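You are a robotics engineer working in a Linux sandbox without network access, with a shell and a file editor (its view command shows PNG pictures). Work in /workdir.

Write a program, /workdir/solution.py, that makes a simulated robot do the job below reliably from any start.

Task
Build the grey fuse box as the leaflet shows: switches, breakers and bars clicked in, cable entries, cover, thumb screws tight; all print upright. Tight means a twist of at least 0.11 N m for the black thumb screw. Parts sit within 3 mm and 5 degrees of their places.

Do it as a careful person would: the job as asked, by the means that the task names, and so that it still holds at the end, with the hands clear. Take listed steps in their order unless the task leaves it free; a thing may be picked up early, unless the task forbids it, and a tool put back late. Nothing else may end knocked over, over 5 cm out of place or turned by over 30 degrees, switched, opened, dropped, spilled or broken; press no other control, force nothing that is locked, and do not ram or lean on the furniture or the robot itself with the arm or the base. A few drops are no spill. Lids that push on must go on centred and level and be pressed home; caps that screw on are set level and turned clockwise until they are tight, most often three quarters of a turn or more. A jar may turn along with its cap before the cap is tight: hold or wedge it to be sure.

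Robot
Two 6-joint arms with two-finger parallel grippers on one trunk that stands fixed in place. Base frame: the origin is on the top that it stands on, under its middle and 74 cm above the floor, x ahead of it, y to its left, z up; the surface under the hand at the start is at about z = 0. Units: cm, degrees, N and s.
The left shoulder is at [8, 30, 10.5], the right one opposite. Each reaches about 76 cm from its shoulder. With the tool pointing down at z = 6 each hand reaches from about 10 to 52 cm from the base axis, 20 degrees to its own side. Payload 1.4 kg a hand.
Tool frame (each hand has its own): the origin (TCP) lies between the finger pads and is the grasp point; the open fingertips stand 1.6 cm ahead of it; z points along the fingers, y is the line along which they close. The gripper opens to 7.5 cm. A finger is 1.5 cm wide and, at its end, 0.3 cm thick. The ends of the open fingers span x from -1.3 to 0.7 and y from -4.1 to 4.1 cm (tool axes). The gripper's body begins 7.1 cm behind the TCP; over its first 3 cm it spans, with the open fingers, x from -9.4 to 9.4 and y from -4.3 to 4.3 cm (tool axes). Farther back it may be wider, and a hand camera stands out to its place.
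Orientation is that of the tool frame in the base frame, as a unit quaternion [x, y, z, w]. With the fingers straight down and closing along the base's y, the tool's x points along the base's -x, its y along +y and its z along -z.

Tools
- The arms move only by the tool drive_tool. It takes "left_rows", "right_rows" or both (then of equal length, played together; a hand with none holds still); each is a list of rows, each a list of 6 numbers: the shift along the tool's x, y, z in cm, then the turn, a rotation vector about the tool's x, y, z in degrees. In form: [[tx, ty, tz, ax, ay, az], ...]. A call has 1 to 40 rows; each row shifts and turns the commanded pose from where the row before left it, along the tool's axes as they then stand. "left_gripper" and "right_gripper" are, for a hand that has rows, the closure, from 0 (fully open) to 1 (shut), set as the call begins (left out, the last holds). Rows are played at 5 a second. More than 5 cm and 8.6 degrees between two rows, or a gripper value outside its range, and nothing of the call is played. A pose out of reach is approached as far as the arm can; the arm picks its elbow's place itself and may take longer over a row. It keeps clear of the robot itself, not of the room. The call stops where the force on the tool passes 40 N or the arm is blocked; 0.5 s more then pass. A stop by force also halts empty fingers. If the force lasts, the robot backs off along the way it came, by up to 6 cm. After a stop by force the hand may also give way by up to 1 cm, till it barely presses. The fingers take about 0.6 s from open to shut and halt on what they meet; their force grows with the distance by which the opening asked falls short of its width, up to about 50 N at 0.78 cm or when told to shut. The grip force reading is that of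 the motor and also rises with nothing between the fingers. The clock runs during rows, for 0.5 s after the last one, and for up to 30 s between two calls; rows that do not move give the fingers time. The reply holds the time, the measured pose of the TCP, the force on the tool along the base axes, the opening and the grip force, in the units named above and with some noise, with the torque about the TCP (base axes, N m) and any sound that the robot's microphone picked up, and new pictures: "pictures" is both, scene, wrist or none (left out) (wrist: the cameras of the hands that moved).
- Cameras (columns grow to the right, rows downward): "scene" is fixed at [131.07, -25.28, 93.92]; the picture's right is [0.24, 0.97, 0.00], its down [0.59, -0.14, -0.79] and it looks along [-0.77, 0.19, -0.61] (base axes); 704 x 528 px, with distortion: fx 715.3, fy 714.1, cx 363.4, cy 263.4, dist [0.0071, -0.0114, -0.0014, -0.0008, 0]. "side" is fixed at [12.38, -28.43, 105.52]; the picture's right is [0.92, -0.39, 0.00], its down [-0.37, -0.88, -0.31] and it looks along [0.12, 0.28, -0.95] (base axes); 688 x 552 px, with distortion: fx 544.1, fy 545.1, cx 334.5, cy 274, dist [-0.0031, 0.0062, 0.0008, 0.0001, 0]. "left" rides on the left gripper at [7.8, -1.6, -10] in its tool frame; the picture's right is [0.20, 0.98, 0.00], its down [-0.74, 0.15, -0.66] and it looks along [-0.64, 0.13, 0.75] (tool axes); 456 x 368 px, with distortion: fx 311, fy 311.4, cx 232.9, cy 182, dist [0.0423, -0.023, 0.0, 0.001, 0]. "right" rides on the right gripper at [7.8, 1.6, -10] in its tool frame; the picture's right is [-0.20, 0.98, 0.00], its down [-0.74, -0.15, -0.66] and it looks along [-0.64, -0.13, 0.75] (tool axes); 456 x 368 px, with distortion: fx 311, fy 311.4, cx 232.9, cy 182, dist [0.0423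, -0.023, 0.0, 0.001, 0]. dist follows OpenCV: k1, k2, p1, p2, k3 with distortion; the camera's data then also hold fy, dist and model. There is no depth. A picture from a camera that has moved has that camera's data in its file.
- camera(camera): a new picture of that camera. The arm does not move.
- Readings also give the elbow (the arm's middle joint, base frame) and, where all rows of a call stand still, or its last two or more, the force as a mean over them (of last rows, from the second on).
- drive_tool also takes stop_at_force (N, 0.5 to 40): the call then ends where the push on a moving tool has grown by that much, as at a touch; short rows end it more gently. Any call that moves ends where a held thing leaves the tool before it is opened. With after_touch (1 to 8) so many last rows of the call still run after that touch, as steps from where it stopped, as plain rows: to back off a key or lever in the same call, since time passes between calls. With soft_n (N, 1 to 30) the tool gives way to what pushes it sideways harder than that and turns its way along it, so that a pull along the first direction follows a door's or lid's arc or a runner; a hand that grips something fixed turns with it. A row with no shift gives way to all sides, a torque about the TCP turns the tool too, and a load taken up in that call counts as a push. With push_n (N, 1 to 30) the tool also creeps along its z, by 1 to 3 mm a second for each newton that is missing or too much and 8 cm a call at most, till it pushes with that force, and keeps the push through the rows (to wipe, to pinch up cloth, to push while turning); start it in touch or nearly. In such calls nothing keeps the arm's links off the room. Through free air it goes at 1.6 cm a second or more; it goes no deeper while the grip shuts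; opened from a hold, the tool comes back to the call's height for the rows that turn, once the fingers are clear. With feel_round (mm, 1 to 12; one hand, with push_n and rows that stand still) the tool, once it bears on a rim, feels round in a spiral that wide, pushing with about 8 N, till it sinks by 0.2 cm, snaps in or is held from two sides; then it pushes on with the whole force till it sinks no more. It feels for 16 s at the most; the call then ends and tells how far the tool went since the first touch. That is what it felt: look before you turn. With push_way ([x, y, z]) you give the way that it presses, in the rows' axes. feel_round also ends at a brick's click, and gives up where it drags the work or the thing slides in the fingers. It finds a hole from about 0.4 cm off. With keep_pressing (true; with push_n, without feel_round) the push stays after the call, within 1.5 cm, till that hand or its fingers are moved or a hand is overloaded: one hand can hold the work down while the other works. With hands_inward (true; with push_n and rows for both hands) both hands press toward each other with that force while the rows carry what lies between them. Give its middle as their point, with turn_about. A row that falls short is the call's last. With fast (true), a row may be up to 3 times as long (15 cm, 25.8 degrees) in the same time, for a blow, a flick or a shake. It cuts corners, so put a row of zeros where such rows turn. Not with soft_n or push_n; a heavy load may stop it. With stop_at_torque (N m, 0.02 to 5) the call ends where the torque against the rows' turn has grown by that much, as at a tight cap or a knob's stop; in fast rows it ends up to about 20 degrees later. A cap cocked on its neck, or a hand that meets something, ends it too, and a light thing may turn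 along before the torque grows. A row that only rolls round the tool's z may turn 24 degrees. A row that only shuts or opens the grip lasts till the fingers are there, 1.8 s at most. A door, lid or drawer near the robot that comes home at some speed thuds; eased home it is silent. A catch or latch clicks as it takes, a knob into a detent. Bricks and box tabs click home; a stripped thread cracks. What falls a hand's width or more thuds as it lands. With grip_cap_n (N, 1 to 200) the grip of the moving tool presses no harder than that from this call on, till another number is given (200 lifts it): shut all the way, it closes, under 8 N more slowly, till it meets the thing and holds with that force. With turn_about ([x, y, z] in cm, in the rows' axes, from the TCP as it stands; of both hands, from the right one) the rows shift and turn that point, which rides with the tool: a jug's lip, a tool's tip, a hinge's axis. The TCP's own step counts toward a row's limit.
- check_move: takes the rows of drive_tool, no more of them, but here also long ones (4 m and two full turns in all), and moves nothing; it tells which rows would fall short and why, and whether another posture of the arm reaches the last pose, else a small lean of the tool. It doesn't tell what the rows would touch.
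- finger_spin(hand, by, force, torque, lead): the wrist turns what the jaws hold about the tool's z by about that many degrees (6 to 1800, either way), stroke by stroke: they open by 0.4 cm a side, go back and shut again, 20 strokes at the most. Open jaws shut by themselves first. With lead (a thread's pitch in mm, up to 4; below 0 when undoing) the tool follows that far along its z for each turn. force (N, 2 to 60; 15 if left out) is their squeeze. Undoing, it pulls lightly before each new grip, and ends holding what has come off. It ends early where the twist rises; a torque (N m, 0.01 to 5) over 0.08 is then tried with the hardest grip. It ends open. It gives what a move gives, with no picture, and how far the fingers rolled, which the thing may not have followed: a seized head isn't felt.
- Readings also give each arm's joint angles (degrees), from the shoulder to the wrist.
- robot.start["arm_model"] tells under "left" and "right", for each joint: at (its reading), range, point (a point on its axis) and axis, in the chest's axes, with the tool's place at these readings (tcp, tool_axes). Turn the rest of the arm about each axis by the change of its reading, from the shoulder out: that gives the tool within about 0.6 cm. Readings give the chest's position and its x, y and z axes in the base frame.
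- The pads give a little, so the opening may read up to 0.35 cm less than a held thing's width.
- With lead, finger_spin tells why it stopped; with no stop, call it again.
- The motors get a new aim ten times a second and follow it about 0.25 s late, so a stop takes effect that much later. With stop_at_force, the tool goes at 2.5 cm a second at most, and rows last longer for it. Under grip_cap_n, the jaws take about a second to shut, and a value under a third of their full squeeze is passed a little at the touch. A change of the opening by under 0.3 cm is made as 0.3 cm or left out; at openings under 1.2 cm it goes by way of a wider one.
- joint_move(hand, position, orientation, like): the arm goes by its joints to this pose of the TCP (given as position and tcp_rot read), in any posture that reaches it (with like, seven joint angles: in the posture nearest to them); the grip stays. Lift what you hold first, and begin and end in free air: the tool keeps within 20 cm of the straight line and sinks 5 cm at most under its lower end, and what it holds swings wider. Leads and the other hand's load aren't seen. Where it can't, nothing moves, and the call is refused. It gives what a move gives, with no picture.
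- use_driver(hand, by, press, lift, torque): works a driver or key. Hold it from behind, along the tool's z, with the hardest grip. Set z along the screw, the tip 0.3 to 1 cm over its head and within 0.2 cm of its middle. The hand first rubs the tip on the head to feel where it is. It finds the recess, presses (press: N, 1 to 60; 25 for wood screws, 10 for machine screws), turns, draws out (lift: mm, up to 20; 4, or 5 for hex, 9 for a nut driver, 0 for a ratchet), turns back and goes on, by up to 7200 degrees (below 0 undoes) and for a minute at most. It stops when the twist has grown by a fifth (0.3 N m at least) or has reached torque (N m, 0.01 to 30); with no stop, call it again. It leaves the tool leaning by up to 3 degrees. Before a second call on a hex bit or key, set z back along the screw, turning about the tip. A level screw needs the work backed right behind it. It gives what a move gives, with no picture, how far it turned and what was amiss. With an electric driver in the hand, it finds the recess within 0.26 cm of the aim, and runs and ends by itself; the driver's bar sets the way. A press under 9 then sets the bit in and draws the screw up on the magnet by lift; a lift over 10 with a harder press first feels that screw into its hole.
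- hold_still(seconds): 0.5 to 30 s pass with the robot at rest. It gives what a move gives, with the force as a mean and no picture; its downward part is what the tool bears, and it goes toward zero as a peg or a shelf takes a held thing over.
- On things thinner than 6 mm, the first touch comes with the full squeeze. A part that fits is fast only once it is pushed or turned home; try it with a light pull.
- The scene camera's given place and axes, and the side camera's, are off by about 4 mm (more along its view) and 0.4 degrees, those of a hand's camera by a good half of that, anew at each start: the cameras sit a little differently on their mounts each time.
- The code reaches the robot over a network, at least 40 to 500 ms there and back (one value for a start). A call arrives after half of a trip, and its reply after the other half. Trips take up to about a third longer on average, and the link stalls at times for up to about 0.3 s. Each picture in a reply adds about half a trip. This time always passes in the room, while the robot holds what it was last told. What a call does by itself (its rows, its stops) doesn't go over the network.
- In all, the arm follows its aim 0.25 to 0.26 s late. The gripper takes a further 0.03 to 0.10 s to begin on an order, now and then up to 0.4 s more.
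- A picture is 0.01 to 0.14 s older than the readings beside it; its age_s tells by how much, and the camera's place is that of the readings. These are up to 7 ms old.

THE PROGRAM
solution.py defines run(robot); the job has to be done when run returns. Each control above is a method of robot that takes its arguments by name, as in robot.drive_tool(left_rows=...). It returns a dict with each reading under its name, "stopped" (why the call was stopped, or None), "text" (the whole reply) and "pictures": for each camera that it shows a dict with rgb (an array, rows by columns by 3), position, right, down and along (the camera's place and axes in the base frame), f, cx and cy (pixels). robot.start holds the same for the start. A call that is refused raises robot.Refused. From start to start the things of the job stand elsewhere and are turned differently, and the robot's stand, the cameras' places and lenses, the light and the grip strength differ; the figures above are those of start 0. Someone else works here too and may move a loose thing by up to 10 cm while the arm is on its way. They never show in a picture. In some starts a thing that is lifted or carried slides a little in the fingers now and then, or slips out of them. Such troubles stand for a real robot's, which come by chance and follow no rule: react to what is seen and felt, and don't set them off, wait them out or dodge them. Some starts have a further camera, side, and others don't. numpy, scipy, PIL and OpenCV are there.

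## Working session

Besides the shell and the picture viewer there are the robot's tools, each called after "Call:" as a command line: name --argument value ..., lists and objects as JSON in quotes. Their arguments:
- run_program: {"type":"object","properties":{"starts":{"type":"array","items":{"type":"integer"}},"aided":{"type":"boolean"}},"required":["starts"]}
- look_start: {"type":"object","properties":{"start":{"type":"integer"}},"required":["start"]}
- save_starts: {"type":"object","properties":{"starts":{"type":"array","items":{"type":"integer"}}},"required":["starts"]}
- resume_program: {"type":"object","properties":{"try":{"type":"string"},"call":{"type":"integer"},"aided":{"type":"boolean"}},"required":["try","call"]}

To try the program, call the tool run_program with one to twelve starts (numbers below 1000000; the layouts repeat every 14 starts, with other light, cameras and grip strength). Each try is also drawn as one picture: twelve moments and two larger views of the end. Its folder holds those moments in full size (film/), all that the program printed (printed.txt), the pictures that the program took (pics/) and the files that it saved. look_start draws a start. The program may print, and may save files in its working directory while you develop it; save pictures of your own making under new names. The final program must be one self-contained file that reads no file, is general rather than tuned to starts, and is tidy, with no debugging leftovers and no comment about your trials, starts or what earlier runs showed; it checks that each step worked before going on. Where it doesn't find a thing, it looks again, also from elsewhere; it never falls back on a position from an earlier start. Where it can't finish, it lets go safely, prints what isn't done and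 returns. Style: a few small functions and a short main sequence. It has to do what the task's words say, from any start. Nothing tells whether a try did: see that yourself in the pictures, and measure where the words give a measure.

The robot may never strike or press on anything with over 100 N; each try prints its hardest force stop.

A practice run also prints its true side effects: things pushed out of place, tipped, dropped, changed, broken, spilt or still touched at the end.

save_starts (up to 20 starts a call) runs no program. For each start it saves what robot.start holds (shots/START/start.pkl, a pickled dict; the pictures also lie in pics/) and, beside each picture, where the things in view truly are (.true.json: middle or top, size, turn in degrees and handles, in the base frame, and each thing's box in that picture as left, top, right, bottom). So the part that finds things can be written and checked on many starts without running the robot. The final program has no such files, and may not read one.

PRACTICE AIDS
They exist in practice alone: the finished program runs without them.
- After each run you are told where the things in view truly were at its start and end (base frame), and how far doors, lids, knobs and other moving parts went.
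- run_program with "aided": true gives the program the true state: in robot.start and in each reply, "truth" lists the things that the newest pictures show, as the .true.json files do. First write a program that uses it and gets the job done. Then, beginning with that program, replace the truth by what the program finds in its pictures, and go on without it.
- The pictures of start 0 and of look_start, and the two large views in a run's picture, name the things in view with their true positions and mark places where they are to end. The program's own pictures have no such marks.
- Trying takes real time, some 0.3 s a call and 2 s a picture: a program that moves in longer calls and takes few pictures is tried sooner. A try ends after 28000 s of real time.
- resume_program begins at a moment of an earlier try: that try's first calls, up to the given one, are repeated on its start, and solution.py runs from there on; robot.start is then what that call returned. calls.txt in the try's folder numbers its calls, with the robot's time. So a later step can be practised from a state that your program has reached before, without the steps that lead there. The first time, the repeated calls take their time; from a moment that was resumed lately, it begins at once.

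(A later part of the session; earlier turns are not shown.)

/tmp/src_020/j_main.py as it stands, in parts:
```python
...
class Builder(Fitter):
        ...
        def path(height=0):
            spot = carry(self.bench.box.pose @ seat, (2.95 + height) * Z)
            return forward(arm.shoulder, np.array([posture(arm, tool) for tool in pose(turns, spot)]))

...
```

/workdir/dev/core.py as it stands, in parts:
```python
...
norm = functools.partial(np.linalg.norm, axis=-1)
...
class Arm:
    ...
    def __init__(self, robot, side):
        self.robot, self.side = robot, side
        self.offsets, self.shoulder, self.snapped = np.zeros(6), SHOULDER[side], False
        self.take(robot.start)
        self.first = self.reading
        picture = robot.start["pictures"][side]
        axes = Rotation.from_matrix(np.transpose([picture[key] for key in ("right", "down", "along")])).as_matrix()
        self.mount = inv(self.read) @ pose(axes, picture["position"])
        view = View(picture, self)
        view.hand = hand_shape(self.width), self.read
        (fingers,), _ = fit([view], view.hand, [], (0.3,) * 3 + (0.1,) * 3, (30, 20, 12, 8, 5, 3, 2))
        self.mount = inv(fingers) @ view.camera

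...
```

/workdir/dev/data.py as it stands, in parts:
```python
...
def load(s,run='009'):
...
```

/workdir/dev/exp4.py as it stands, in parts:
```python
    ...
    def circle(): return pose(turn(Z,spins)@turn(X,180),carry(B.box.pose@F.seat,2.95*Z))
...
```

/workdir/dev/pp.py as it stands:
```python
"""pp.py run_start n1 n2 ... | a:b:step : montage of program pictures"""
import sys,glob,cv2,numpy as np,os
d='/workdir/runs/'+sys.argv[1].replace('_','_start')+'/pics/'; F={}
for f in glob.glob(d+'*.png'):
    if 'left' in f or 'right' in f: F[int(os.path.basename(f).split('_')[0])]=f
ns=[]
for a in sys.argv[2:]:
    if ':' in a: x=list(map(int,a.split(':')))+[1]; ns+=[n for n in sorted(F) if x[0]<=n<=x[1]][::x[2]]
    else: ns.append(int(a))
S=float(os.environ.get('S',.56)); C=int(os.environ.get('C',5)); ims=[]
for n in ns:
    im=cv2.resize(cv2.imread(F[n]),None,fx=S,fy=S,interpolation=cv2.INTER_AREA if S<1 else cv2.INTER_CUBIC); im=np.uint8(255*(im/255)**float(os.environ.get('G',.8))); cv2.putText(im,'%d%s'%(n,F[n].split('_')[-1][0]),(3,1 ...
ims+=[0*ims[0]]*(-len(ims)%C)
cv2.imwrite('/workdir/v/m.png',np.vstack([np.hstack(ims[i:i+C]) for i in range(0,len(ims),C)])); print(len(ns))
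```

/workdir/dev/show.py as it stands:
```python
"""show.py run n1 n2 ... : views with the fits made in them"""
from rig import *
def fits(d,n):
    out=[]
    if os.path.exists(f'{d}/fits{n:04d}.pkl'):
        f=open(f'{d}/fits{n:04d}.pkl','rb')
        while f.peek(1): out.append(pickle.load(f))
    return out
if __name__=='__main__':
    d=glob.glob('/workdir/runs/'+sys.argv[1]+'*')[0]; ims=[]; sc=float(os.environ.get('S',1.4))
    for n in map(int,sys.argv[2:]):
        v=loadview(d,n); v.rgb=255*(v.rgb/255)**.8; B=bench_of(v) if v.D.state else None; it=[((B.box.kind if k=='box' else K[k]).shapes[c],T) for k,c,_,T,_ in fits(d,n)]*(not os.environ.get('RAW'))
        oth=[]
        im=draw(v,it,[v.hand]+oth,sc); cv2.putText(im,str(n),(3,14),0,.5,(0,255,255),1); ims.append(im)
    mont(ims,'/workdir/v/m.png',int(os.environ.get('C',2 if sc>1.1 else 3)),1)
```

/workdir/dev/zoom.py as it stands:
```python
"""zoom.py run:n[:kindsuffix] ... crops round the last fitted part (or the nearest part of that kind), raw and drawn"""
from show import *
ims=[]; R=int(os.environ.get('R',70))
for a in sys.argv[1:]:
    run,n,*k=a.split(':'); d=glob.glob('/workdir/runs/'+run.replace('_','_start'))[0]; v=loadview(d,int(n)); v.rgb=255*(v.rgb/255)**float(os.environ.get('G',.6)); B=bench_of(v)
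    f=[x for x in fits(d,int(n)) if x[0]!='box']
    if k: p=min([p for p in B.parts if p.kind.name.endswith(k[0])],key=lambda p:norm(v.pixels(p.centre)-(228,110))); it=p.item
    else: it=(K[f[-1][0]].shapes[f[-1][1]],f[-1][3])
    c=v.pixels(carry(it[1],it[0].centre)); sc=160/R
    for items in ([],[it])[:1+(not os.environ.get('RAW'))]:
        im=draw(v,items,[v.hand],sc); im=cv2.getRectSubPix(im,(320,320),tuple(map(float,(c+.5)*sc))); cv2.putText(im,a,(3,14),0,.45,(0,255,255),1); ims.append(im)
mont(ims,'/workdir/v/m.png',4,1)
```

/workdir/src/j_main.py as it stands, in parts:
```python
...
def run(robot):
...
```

View /workdir/v/m.png

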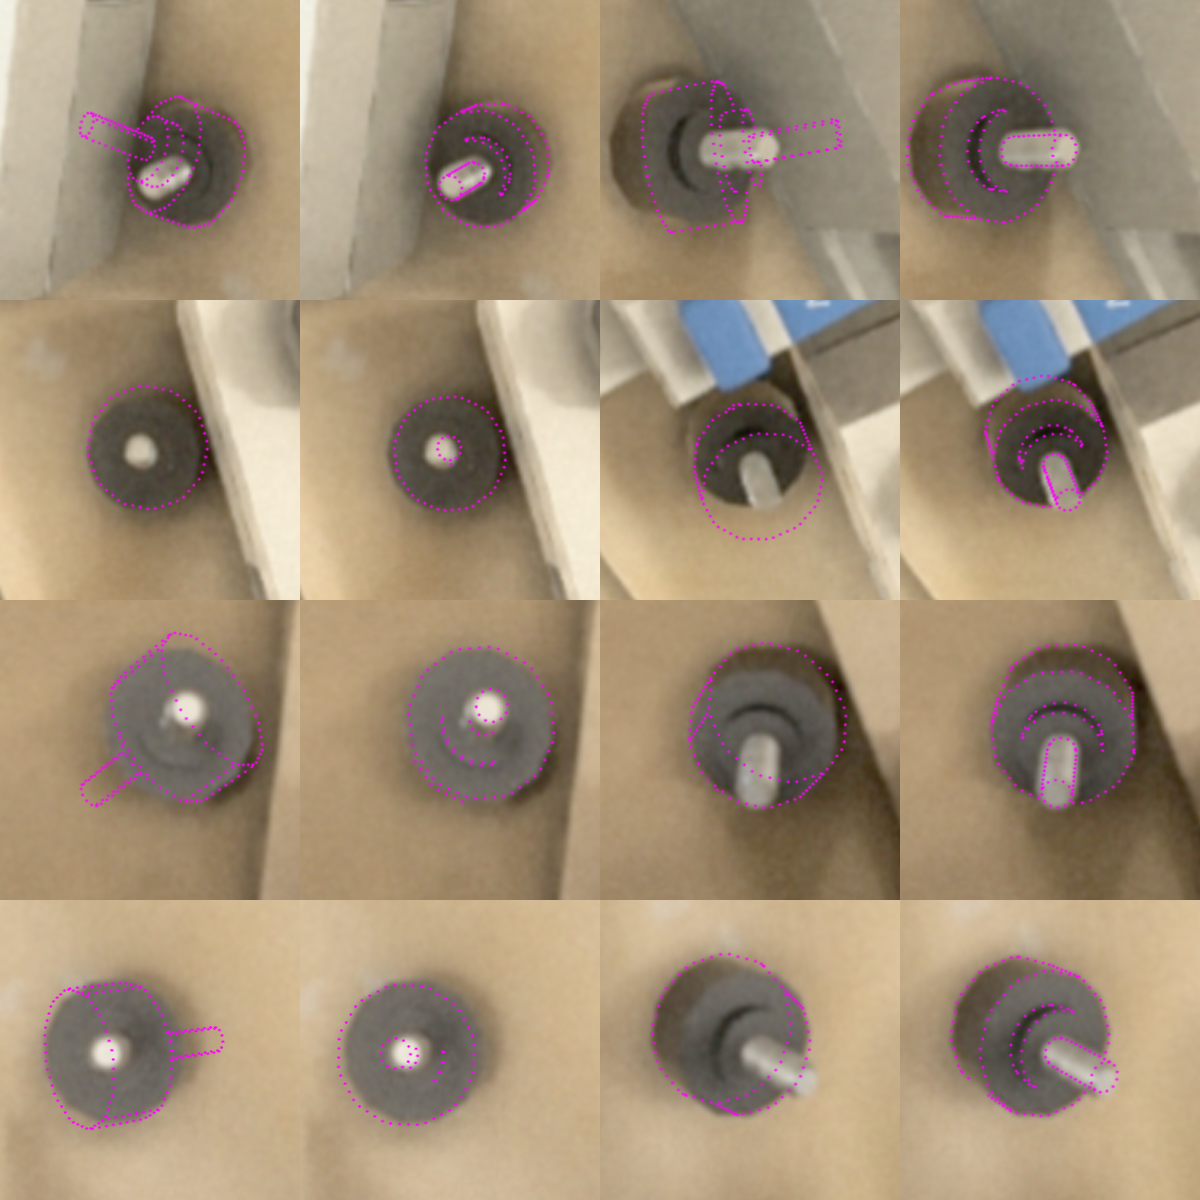

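```bash
cd /workdir; ls runs/025_start384/pics | grep png | sort -n | sed 's/.png//; s/_left/l/; s/_right/r/' | tail -75 | tr '\n' ' '; grep -c camera runs/025_start384/calls.txt; grep -vc check_move runs/025_start384/calls.txt
```

```text
1291r 1295l 1298l 1380l 1386l 1392l 1395l 1400l 1405l 1418l 1422l 1425l 1429l 1434l 1440l 1443l 1448l 1462l 1469l 1473l 1477r 1480r 1484r 1489r 1496r 1500r 1504r 1513r 1519r 1523r 1526r 1529r 1533r 1538r 1544r 1548r 1552r 1557r 1566r 1570r 1573r 1576r 1582r 1587r 1593r 1599r 1612r 1615r 1618r 1622r 1627r 1634r 1637r 1645r 1654r 1670r 1673l 1774l 1779r 1782r 1790r 1794r 1800r 1805r 1818r 1822r 1825r 1829r 1835r 1844r 1847r 1851r 1862r 1891r 1893r 201
1081
```

```bash
cd /workdir; S=.7 C=4 dev/py dev/pp.py 025_384 1280:1465:2 
```

```text
10
```

View /workdir/v/m.png

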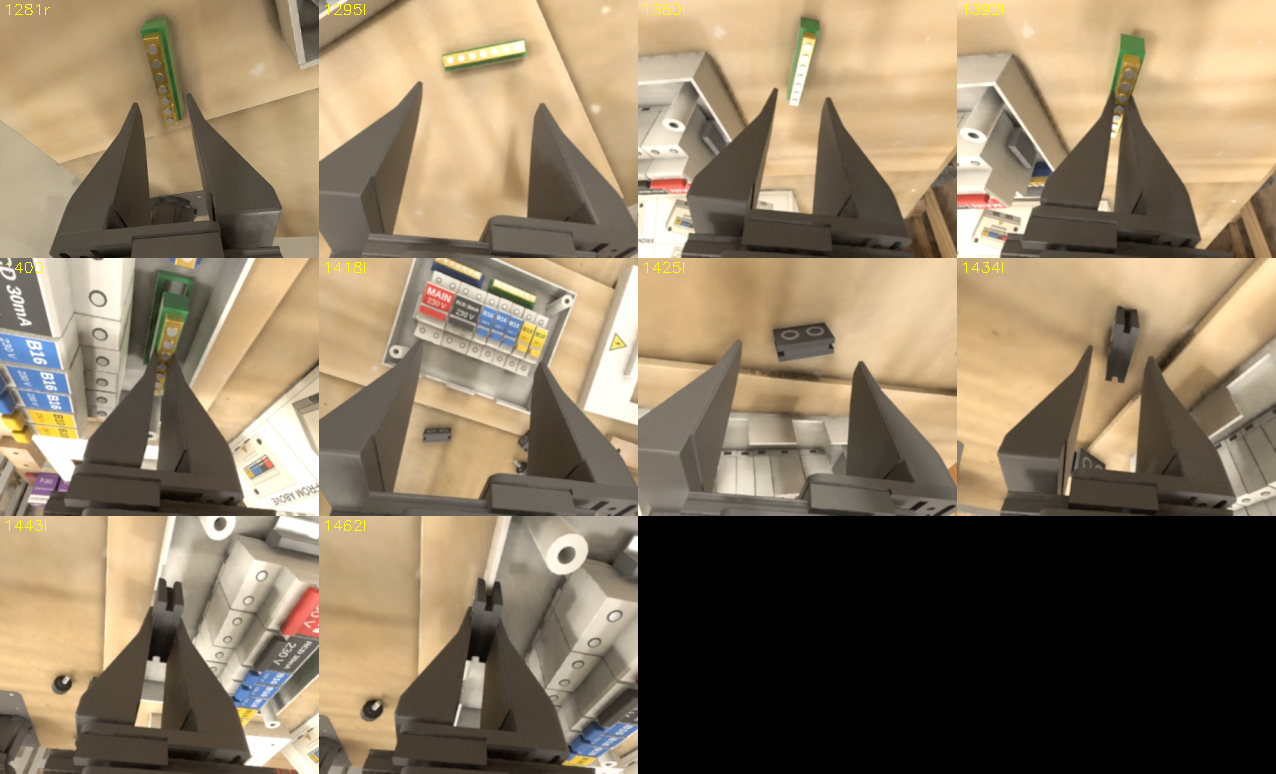

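```bash
cd /workdir; grep -hE "examined.*entry" runs/024_start374/log.txt runs/024_start372/log.txt runs/024_start369/log.txt | sed -E 's/black //g; s/cable //g; s/ +/ /g' | cut -c1-150; RAW=1 R=45 G=.5 dev/py dev/zoom.py 024_374:2386 024_374:2391 024_374:2398 024_374:2401 $(grep -E "fit black cable entry" runs/024_start375/log.txt | awk '{print "024_375:" substr($1,2)}' | head -4) $(grep -E "fit black cable entry.*t90" runs/024_start374/log.txt | awk '{print "024_374:" substr($1,2)}' | head -8)
```

```text
 examined v2133 entry 0.78 [ 15.86 -24.09 1.46] moved [-0.3 -0.27 0.25] t2 TRUE cab [16.1, -23.7, 1.4] y19 t0
 examined v2170 entry 0.74 [ 19.12 -31.25 0.8 ] moved [ 0.03 -0.06 0.42] t89 TRUE cab [19.2, -31.1, 0.7] y-64 t90
 examined v2245 entry 0.92 [16.1 -8.41 0.71] moved [ 0.05 0.22 -0. ] t90 TRUE cab [15.9, -8.6, 0.7] y40 t90
 examined v2336 entry 0.85 [ 17.2 -14.66 0.72] moved [-0.23 -0.3 0.01] t91 TRUE cab [17.2, -14.3, 0.7] y-21 t90
 examined v2382 entry 0.81 [25.46 33.71 2.61] moved [-0.13 0.42 -0.11] t1 TRUE cab [25.5, 33.7, 2.6] y-139 t180
 examined v1797 entry 0.71 [20.08 7.28 0.92] moved [-0.12 0.09 0.42] t90 TRUE cab [20.0, 7.1, 0.7] y72 t90
 examined v1889 entry 0.94 [ 25.78 -15.04 1.96] moved [-0.09 0.07 0.02] t88 TRUE cab [25.5, -15.1, 1.9] y-100 t90
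 examined v1934 entry 0.87 [17.24 7.59 1.42] moved [ 0.2 -1.3 -0.07] t179 TRUE cab [17.1, 7.8, 1.4] y-160 t180
 examined v1943 entry 0.90 [17.23 7.57 1.43] moved [-0. -0.01 0.01] t1 TRUE cab [17.1, 7.8, 1.4] y-160 t180
 examined v1998 entry 0.71 [ 19.5 -37.05 1.45] moved [ 0.08 -0.06 0.27] t1 TRUE cab [19.7, -37.1, 1.4] y49 t0
 examined v1357 entry 0.78 [20.45 8.35 1. ] moved [ 0.07 -0.2 0.48] t91 TRUE cab [20.1, 8.5, 0.7] y-97 t90
 examined v1400 entry 0.71 [27.52 24.76 2.63] moved [-1.05 -0.43 -0.08] t1 TRUE cab [27.7, 24.6, 2.6] y140 t0
 examined v1523 entry 0.65 [ 19.19 -30.19 1.45] moved [-0. -0.06 0.16] t2 TRUE cab [19.4, -30.3, 1.4] y-55 t0
```

View /workdir/v/m.png

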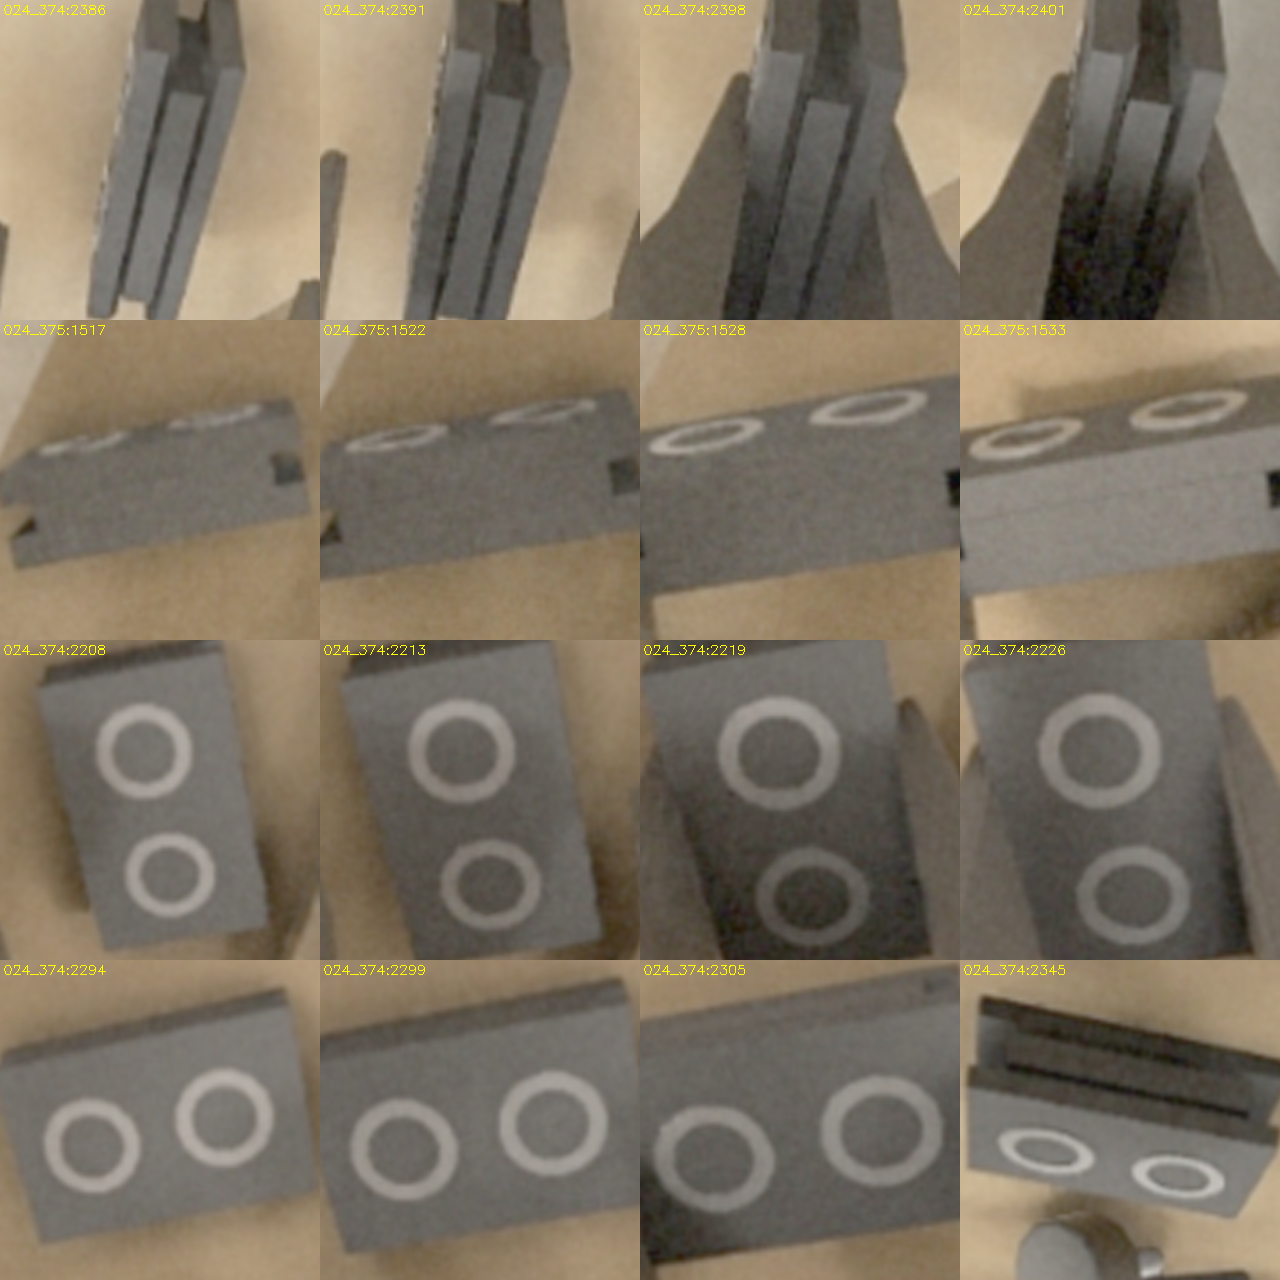

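```bash
cd /workdir; ls runs/025_start382/pics | grep png | sort -n | sed 's/.png//; s/_left/l/; s/_right/r/' | awk '$1+0>1900 && $1+0<3500' | tr '\n' ' '; for s in 383 386 388; do echo; echo $s; ls runs/025_start$s/pics | grep png | sort -n | sed 's/.png//; s/_left/l/; s/_right/r/' | tail -105 | head -72| tr '\n' ' '; done
```

```text
1902r 1907r 1920r 2022r 2036r 2060r 2063l 2156l 2161r 2164r 2193r 2200r 2209r 2224r 2235r 2239l 2242l 2248l 2253l 2260l 2265l 2275l 2279r 2282r 2287r 2292r 2299r 2302r 2307r 2318r 2368r 2382r 2436r 2448r 2528r 2540r 2599r 2611r 2614r 2617r 2621r 2626r 2633r 2636r 2644r 2657r 2713r 2728r 2779r 2790r 2846r 2858r 2919r 2931r 2934r 2937r 2941r 2946r 2953r 2956r 2962r 2977r 3045r 3059r 3118r 3132r 3189r 3202r 3260r 3271r 3274r 3277r 3281r 3286r 3293r 3296r 3302r 3310r 3377r 3392r 3460r 3473r 
383
1330l 1336l 1345l 1367l 1379l 1382l 1385l 1409l 1414l 1420l 1424l 1432l 1435l 1448l 1451l 1454l 1480r 1485r 1492r 1510r 1523r 1527r 1530r 1552r 1558r 1569r 1572r 1575r 1592r 1596r 1602r 1605r 1609r 1617r 1626r 1630r 1633r 1637r 1675r 1680r 1686r 1694r 1706r 1709r 1712r 1721r 1726r 1732r 1739r 1751r 1754r 1757r 1761r 1766r 1773r 1776r 1781r 1790r 1799r 1803r 1806r 1809r 1813r 1819r 1825r 1829r 1834r 1837r 1846r 1850r 1853r 1856r 
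386
2261l 2266l 2277l 2281r 2284r 2345r 2350r 2357r 2406r 2418r 2422r 2425r 2460l 2465l 2472l 2514l 2525l 2529r 2533r 2567r 2573r 2581r 2606r 2616r 2620l 2623l 2651l 2656l 2662l 2665l 2673l 2675l 2688l 2691l 2694l 2700l 2705l 2711l 2719l 2731l 2734l 2737l 2742l 2747l 2753l 2756l 2760l 2776l 2784l 2788l 2792r 2795r 2799r 2804r 2810r 2814r 2818r 2830r 2839r 2843r 2846r 2849r 2853r 2858r 2864r 2867r 2873r 2876r 2884r 2888r 2891r 2895r 
388
1632r 1637r 1643r 1656r 1669r 1672r 1675r 1718r 1722r 1728r 1736r 1749r 1753r 1756r 1763r 1768r 1774r 1782r 1794r 1798l 1801l 1805l 1811l 1817l 1820l 1826l 1840l 1848l 1857l 1863l 1867l 1871r 1875r 1894l 1899l 1910l 1914r 1917r 1935r 1940r 1946r 1949r 1957r 1968r 1975r 1979r 1982r 1985r 1989r 1994r 2000r 2003r 2007r 2010r 2021r 2025r 2029r 2032r 2151r 2156r 2162r 2165r 2172r 2186r 2193r 2205r 2208r 2211r 2221l 2226l 2233l 2238l 
```

```bash
cd /workdir; S=.93 C=3 dev/py dev/pp.py 025_382 2156 2161 2299 2307 2318 2382 2448 2611 2657
```

```text
9
```

View /workdir/v/m.png

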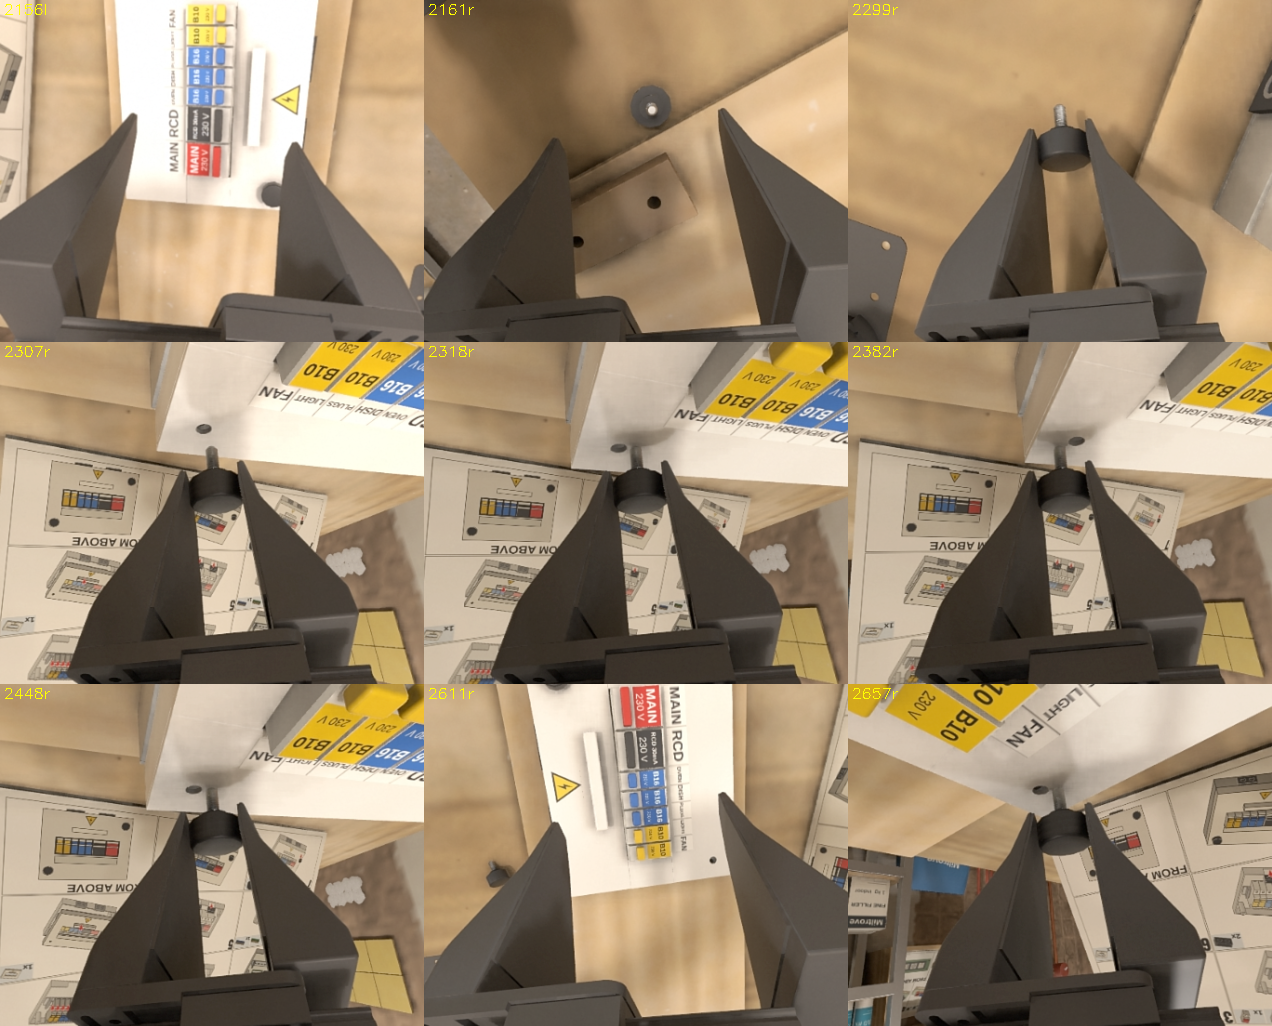

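```bash
cd /workdir; dev/py - <<'E'
import cv2,json,glob,numpy as np,os
def crops(run,spot,lo,hi,maxn):
    out=[]
    for f in sorted(glob.glob(f'/workdir/runs/{run}/pics/*t.png'),key=lambda f:int(os.path.basename(f).split('_')[0])):
        n=int(os.path.basename(f).split('_')[0])
        if not lo<=n<=hi: continue
        J=json.load(open(f[:-4]+'.json')); d=np.array(spot)-J['position']; l=[d@J[k] for k in('right','down','along')]
        if -d[2]/np.linalg.norm(d)<.8: continue
        u=np.array(l[:2])/l[2]*J['f']+(J['cx'],J['cy'])
        if not(20<u[0]<436 and 20<u[1]<300): continue
        im=cv2.imread(f); g=cv2.cvtColor(im,6).astype(np.float32); b=cv2.GaussianBlur(g,(0,0),5)-cv2.GaussianBlur(g,(0,0),1.5); b*=cv2.erode(cv2.morphologyEx(g,cv2.MORPH_CLOSE,np.ones((13,13))),np.ones((15,15)))>170
        m=np.zeros(g.shape,np.uint8); cv2.circle(m,tuple(map(int,u)),45,1,-1); u=cv2.minMaxLoc(b,m)[3]
        c=cv2.resize(cv2.getRectSubPix(im,(26,26),tuple(map(float,u))),(208,208),interpolation=cv2.INTER_CUBIC); cv2.putText(c,'%s:%d %d'%(run[-3:],n,np.degrees(np.arccos(-d[2]/np.linalg.norm(d)))),(3,14),0,.5,(0,0,255),1); out.append(c)
    return out[:maxn]
I=crops('025_start382',(44.6,-8.9,7.5),1900,9000,12)+crops('025_start384',(43,-9.5,7.5),1600,1800,3)+crops('025_start385',(43,-9.5,7.5),1700,2050,3)
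I+=[0*I[0]]*(-len(I)%6); cv2.imwrite('v/m.png',np.vstack([np.hstack(I[i:i+6]) for i in range(0,len(I),6)]))
E
```

```text
(no output)
```

View /workdir/v/m.png

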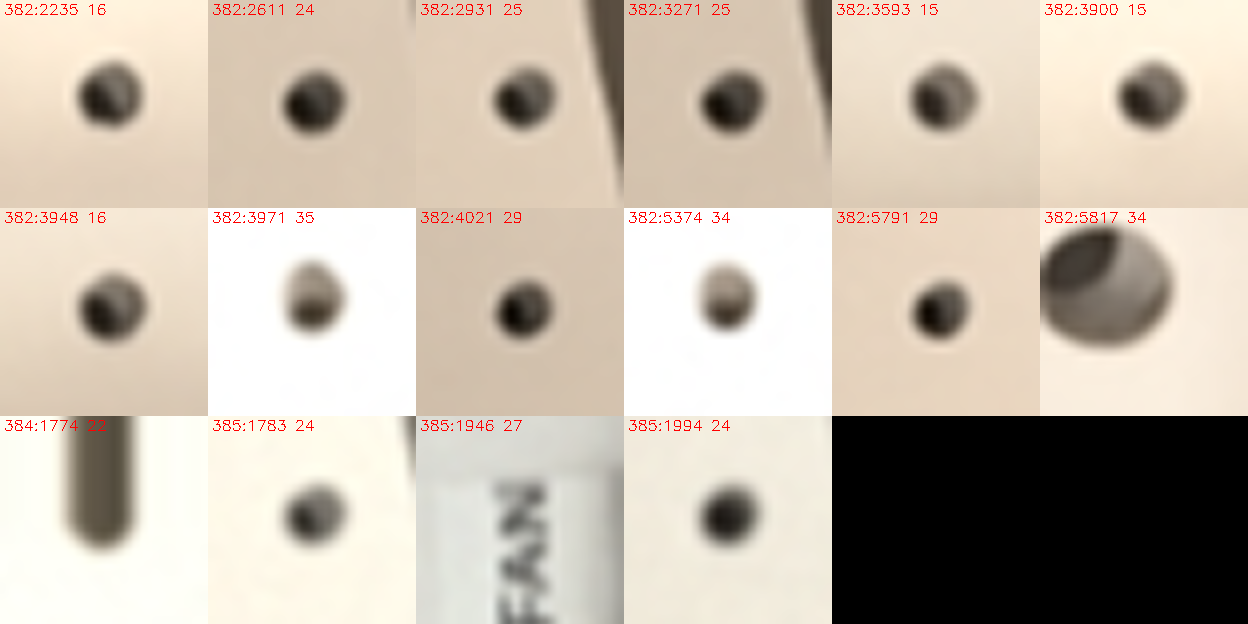

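```bash
cd /workdir; cat > dev/ent.py <<'E'
"""ent.py run_start[:boxx:boxy] ... : steep close pictures of the two entry seats"""
import cv2,json,glob,numpy as np,os,sys
rows=[]
for a in sys.argv[1:]:
    r,*b=a.split(':'); bx,by=map(float,b) if b else (36,0); row=[]
    for y in(4,-4):
        spot=np.array([bx-9.35,by+y,4.8]); C=[]
        for f in sorted(glob.glob('/workdir/runs/%s/pics/*t.png'%r.replace('_','_start')),key=lambda f:int(os.path.basename(f).split('_')[0])):
            J=json.load(open(f[:-4]+'.json')); d=spot-J['position']; l=[d@J[k] for k in('right','down','along')]
            if np.linalg.norm(d)<17 and np.hypot(*(np.array(J['position'])+13.5*np.array(J['along'])-spot)[:2])<3 and -d[2]/np.linalg.norm(d)>.5: C.append(f)
        for f in C[-2:]+[None]*(2-len(C[-2:])):
            c=np.zeros((240,320,3),np.uint8)
            if f: c=cv2.resize(cv2.imread(f)[60:225,110:330],(320,240),interpolation=cv2.INTER_CUBIC); c=np.uint8(255*(c/255)**.5); cv2.putText(c,r+':'+os.path.basename(f)[:-4],(3,14),0,.5,(0,0,255),1)
            row.append(c)
    rows.append(np.hstack(row))
cv2.imwrite('/workdir/v/m.png',np.vstack(rows))
E
dev/py dev/ent.py 025_383 025_386 025_388 025_385
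```

```text
(no output)
```

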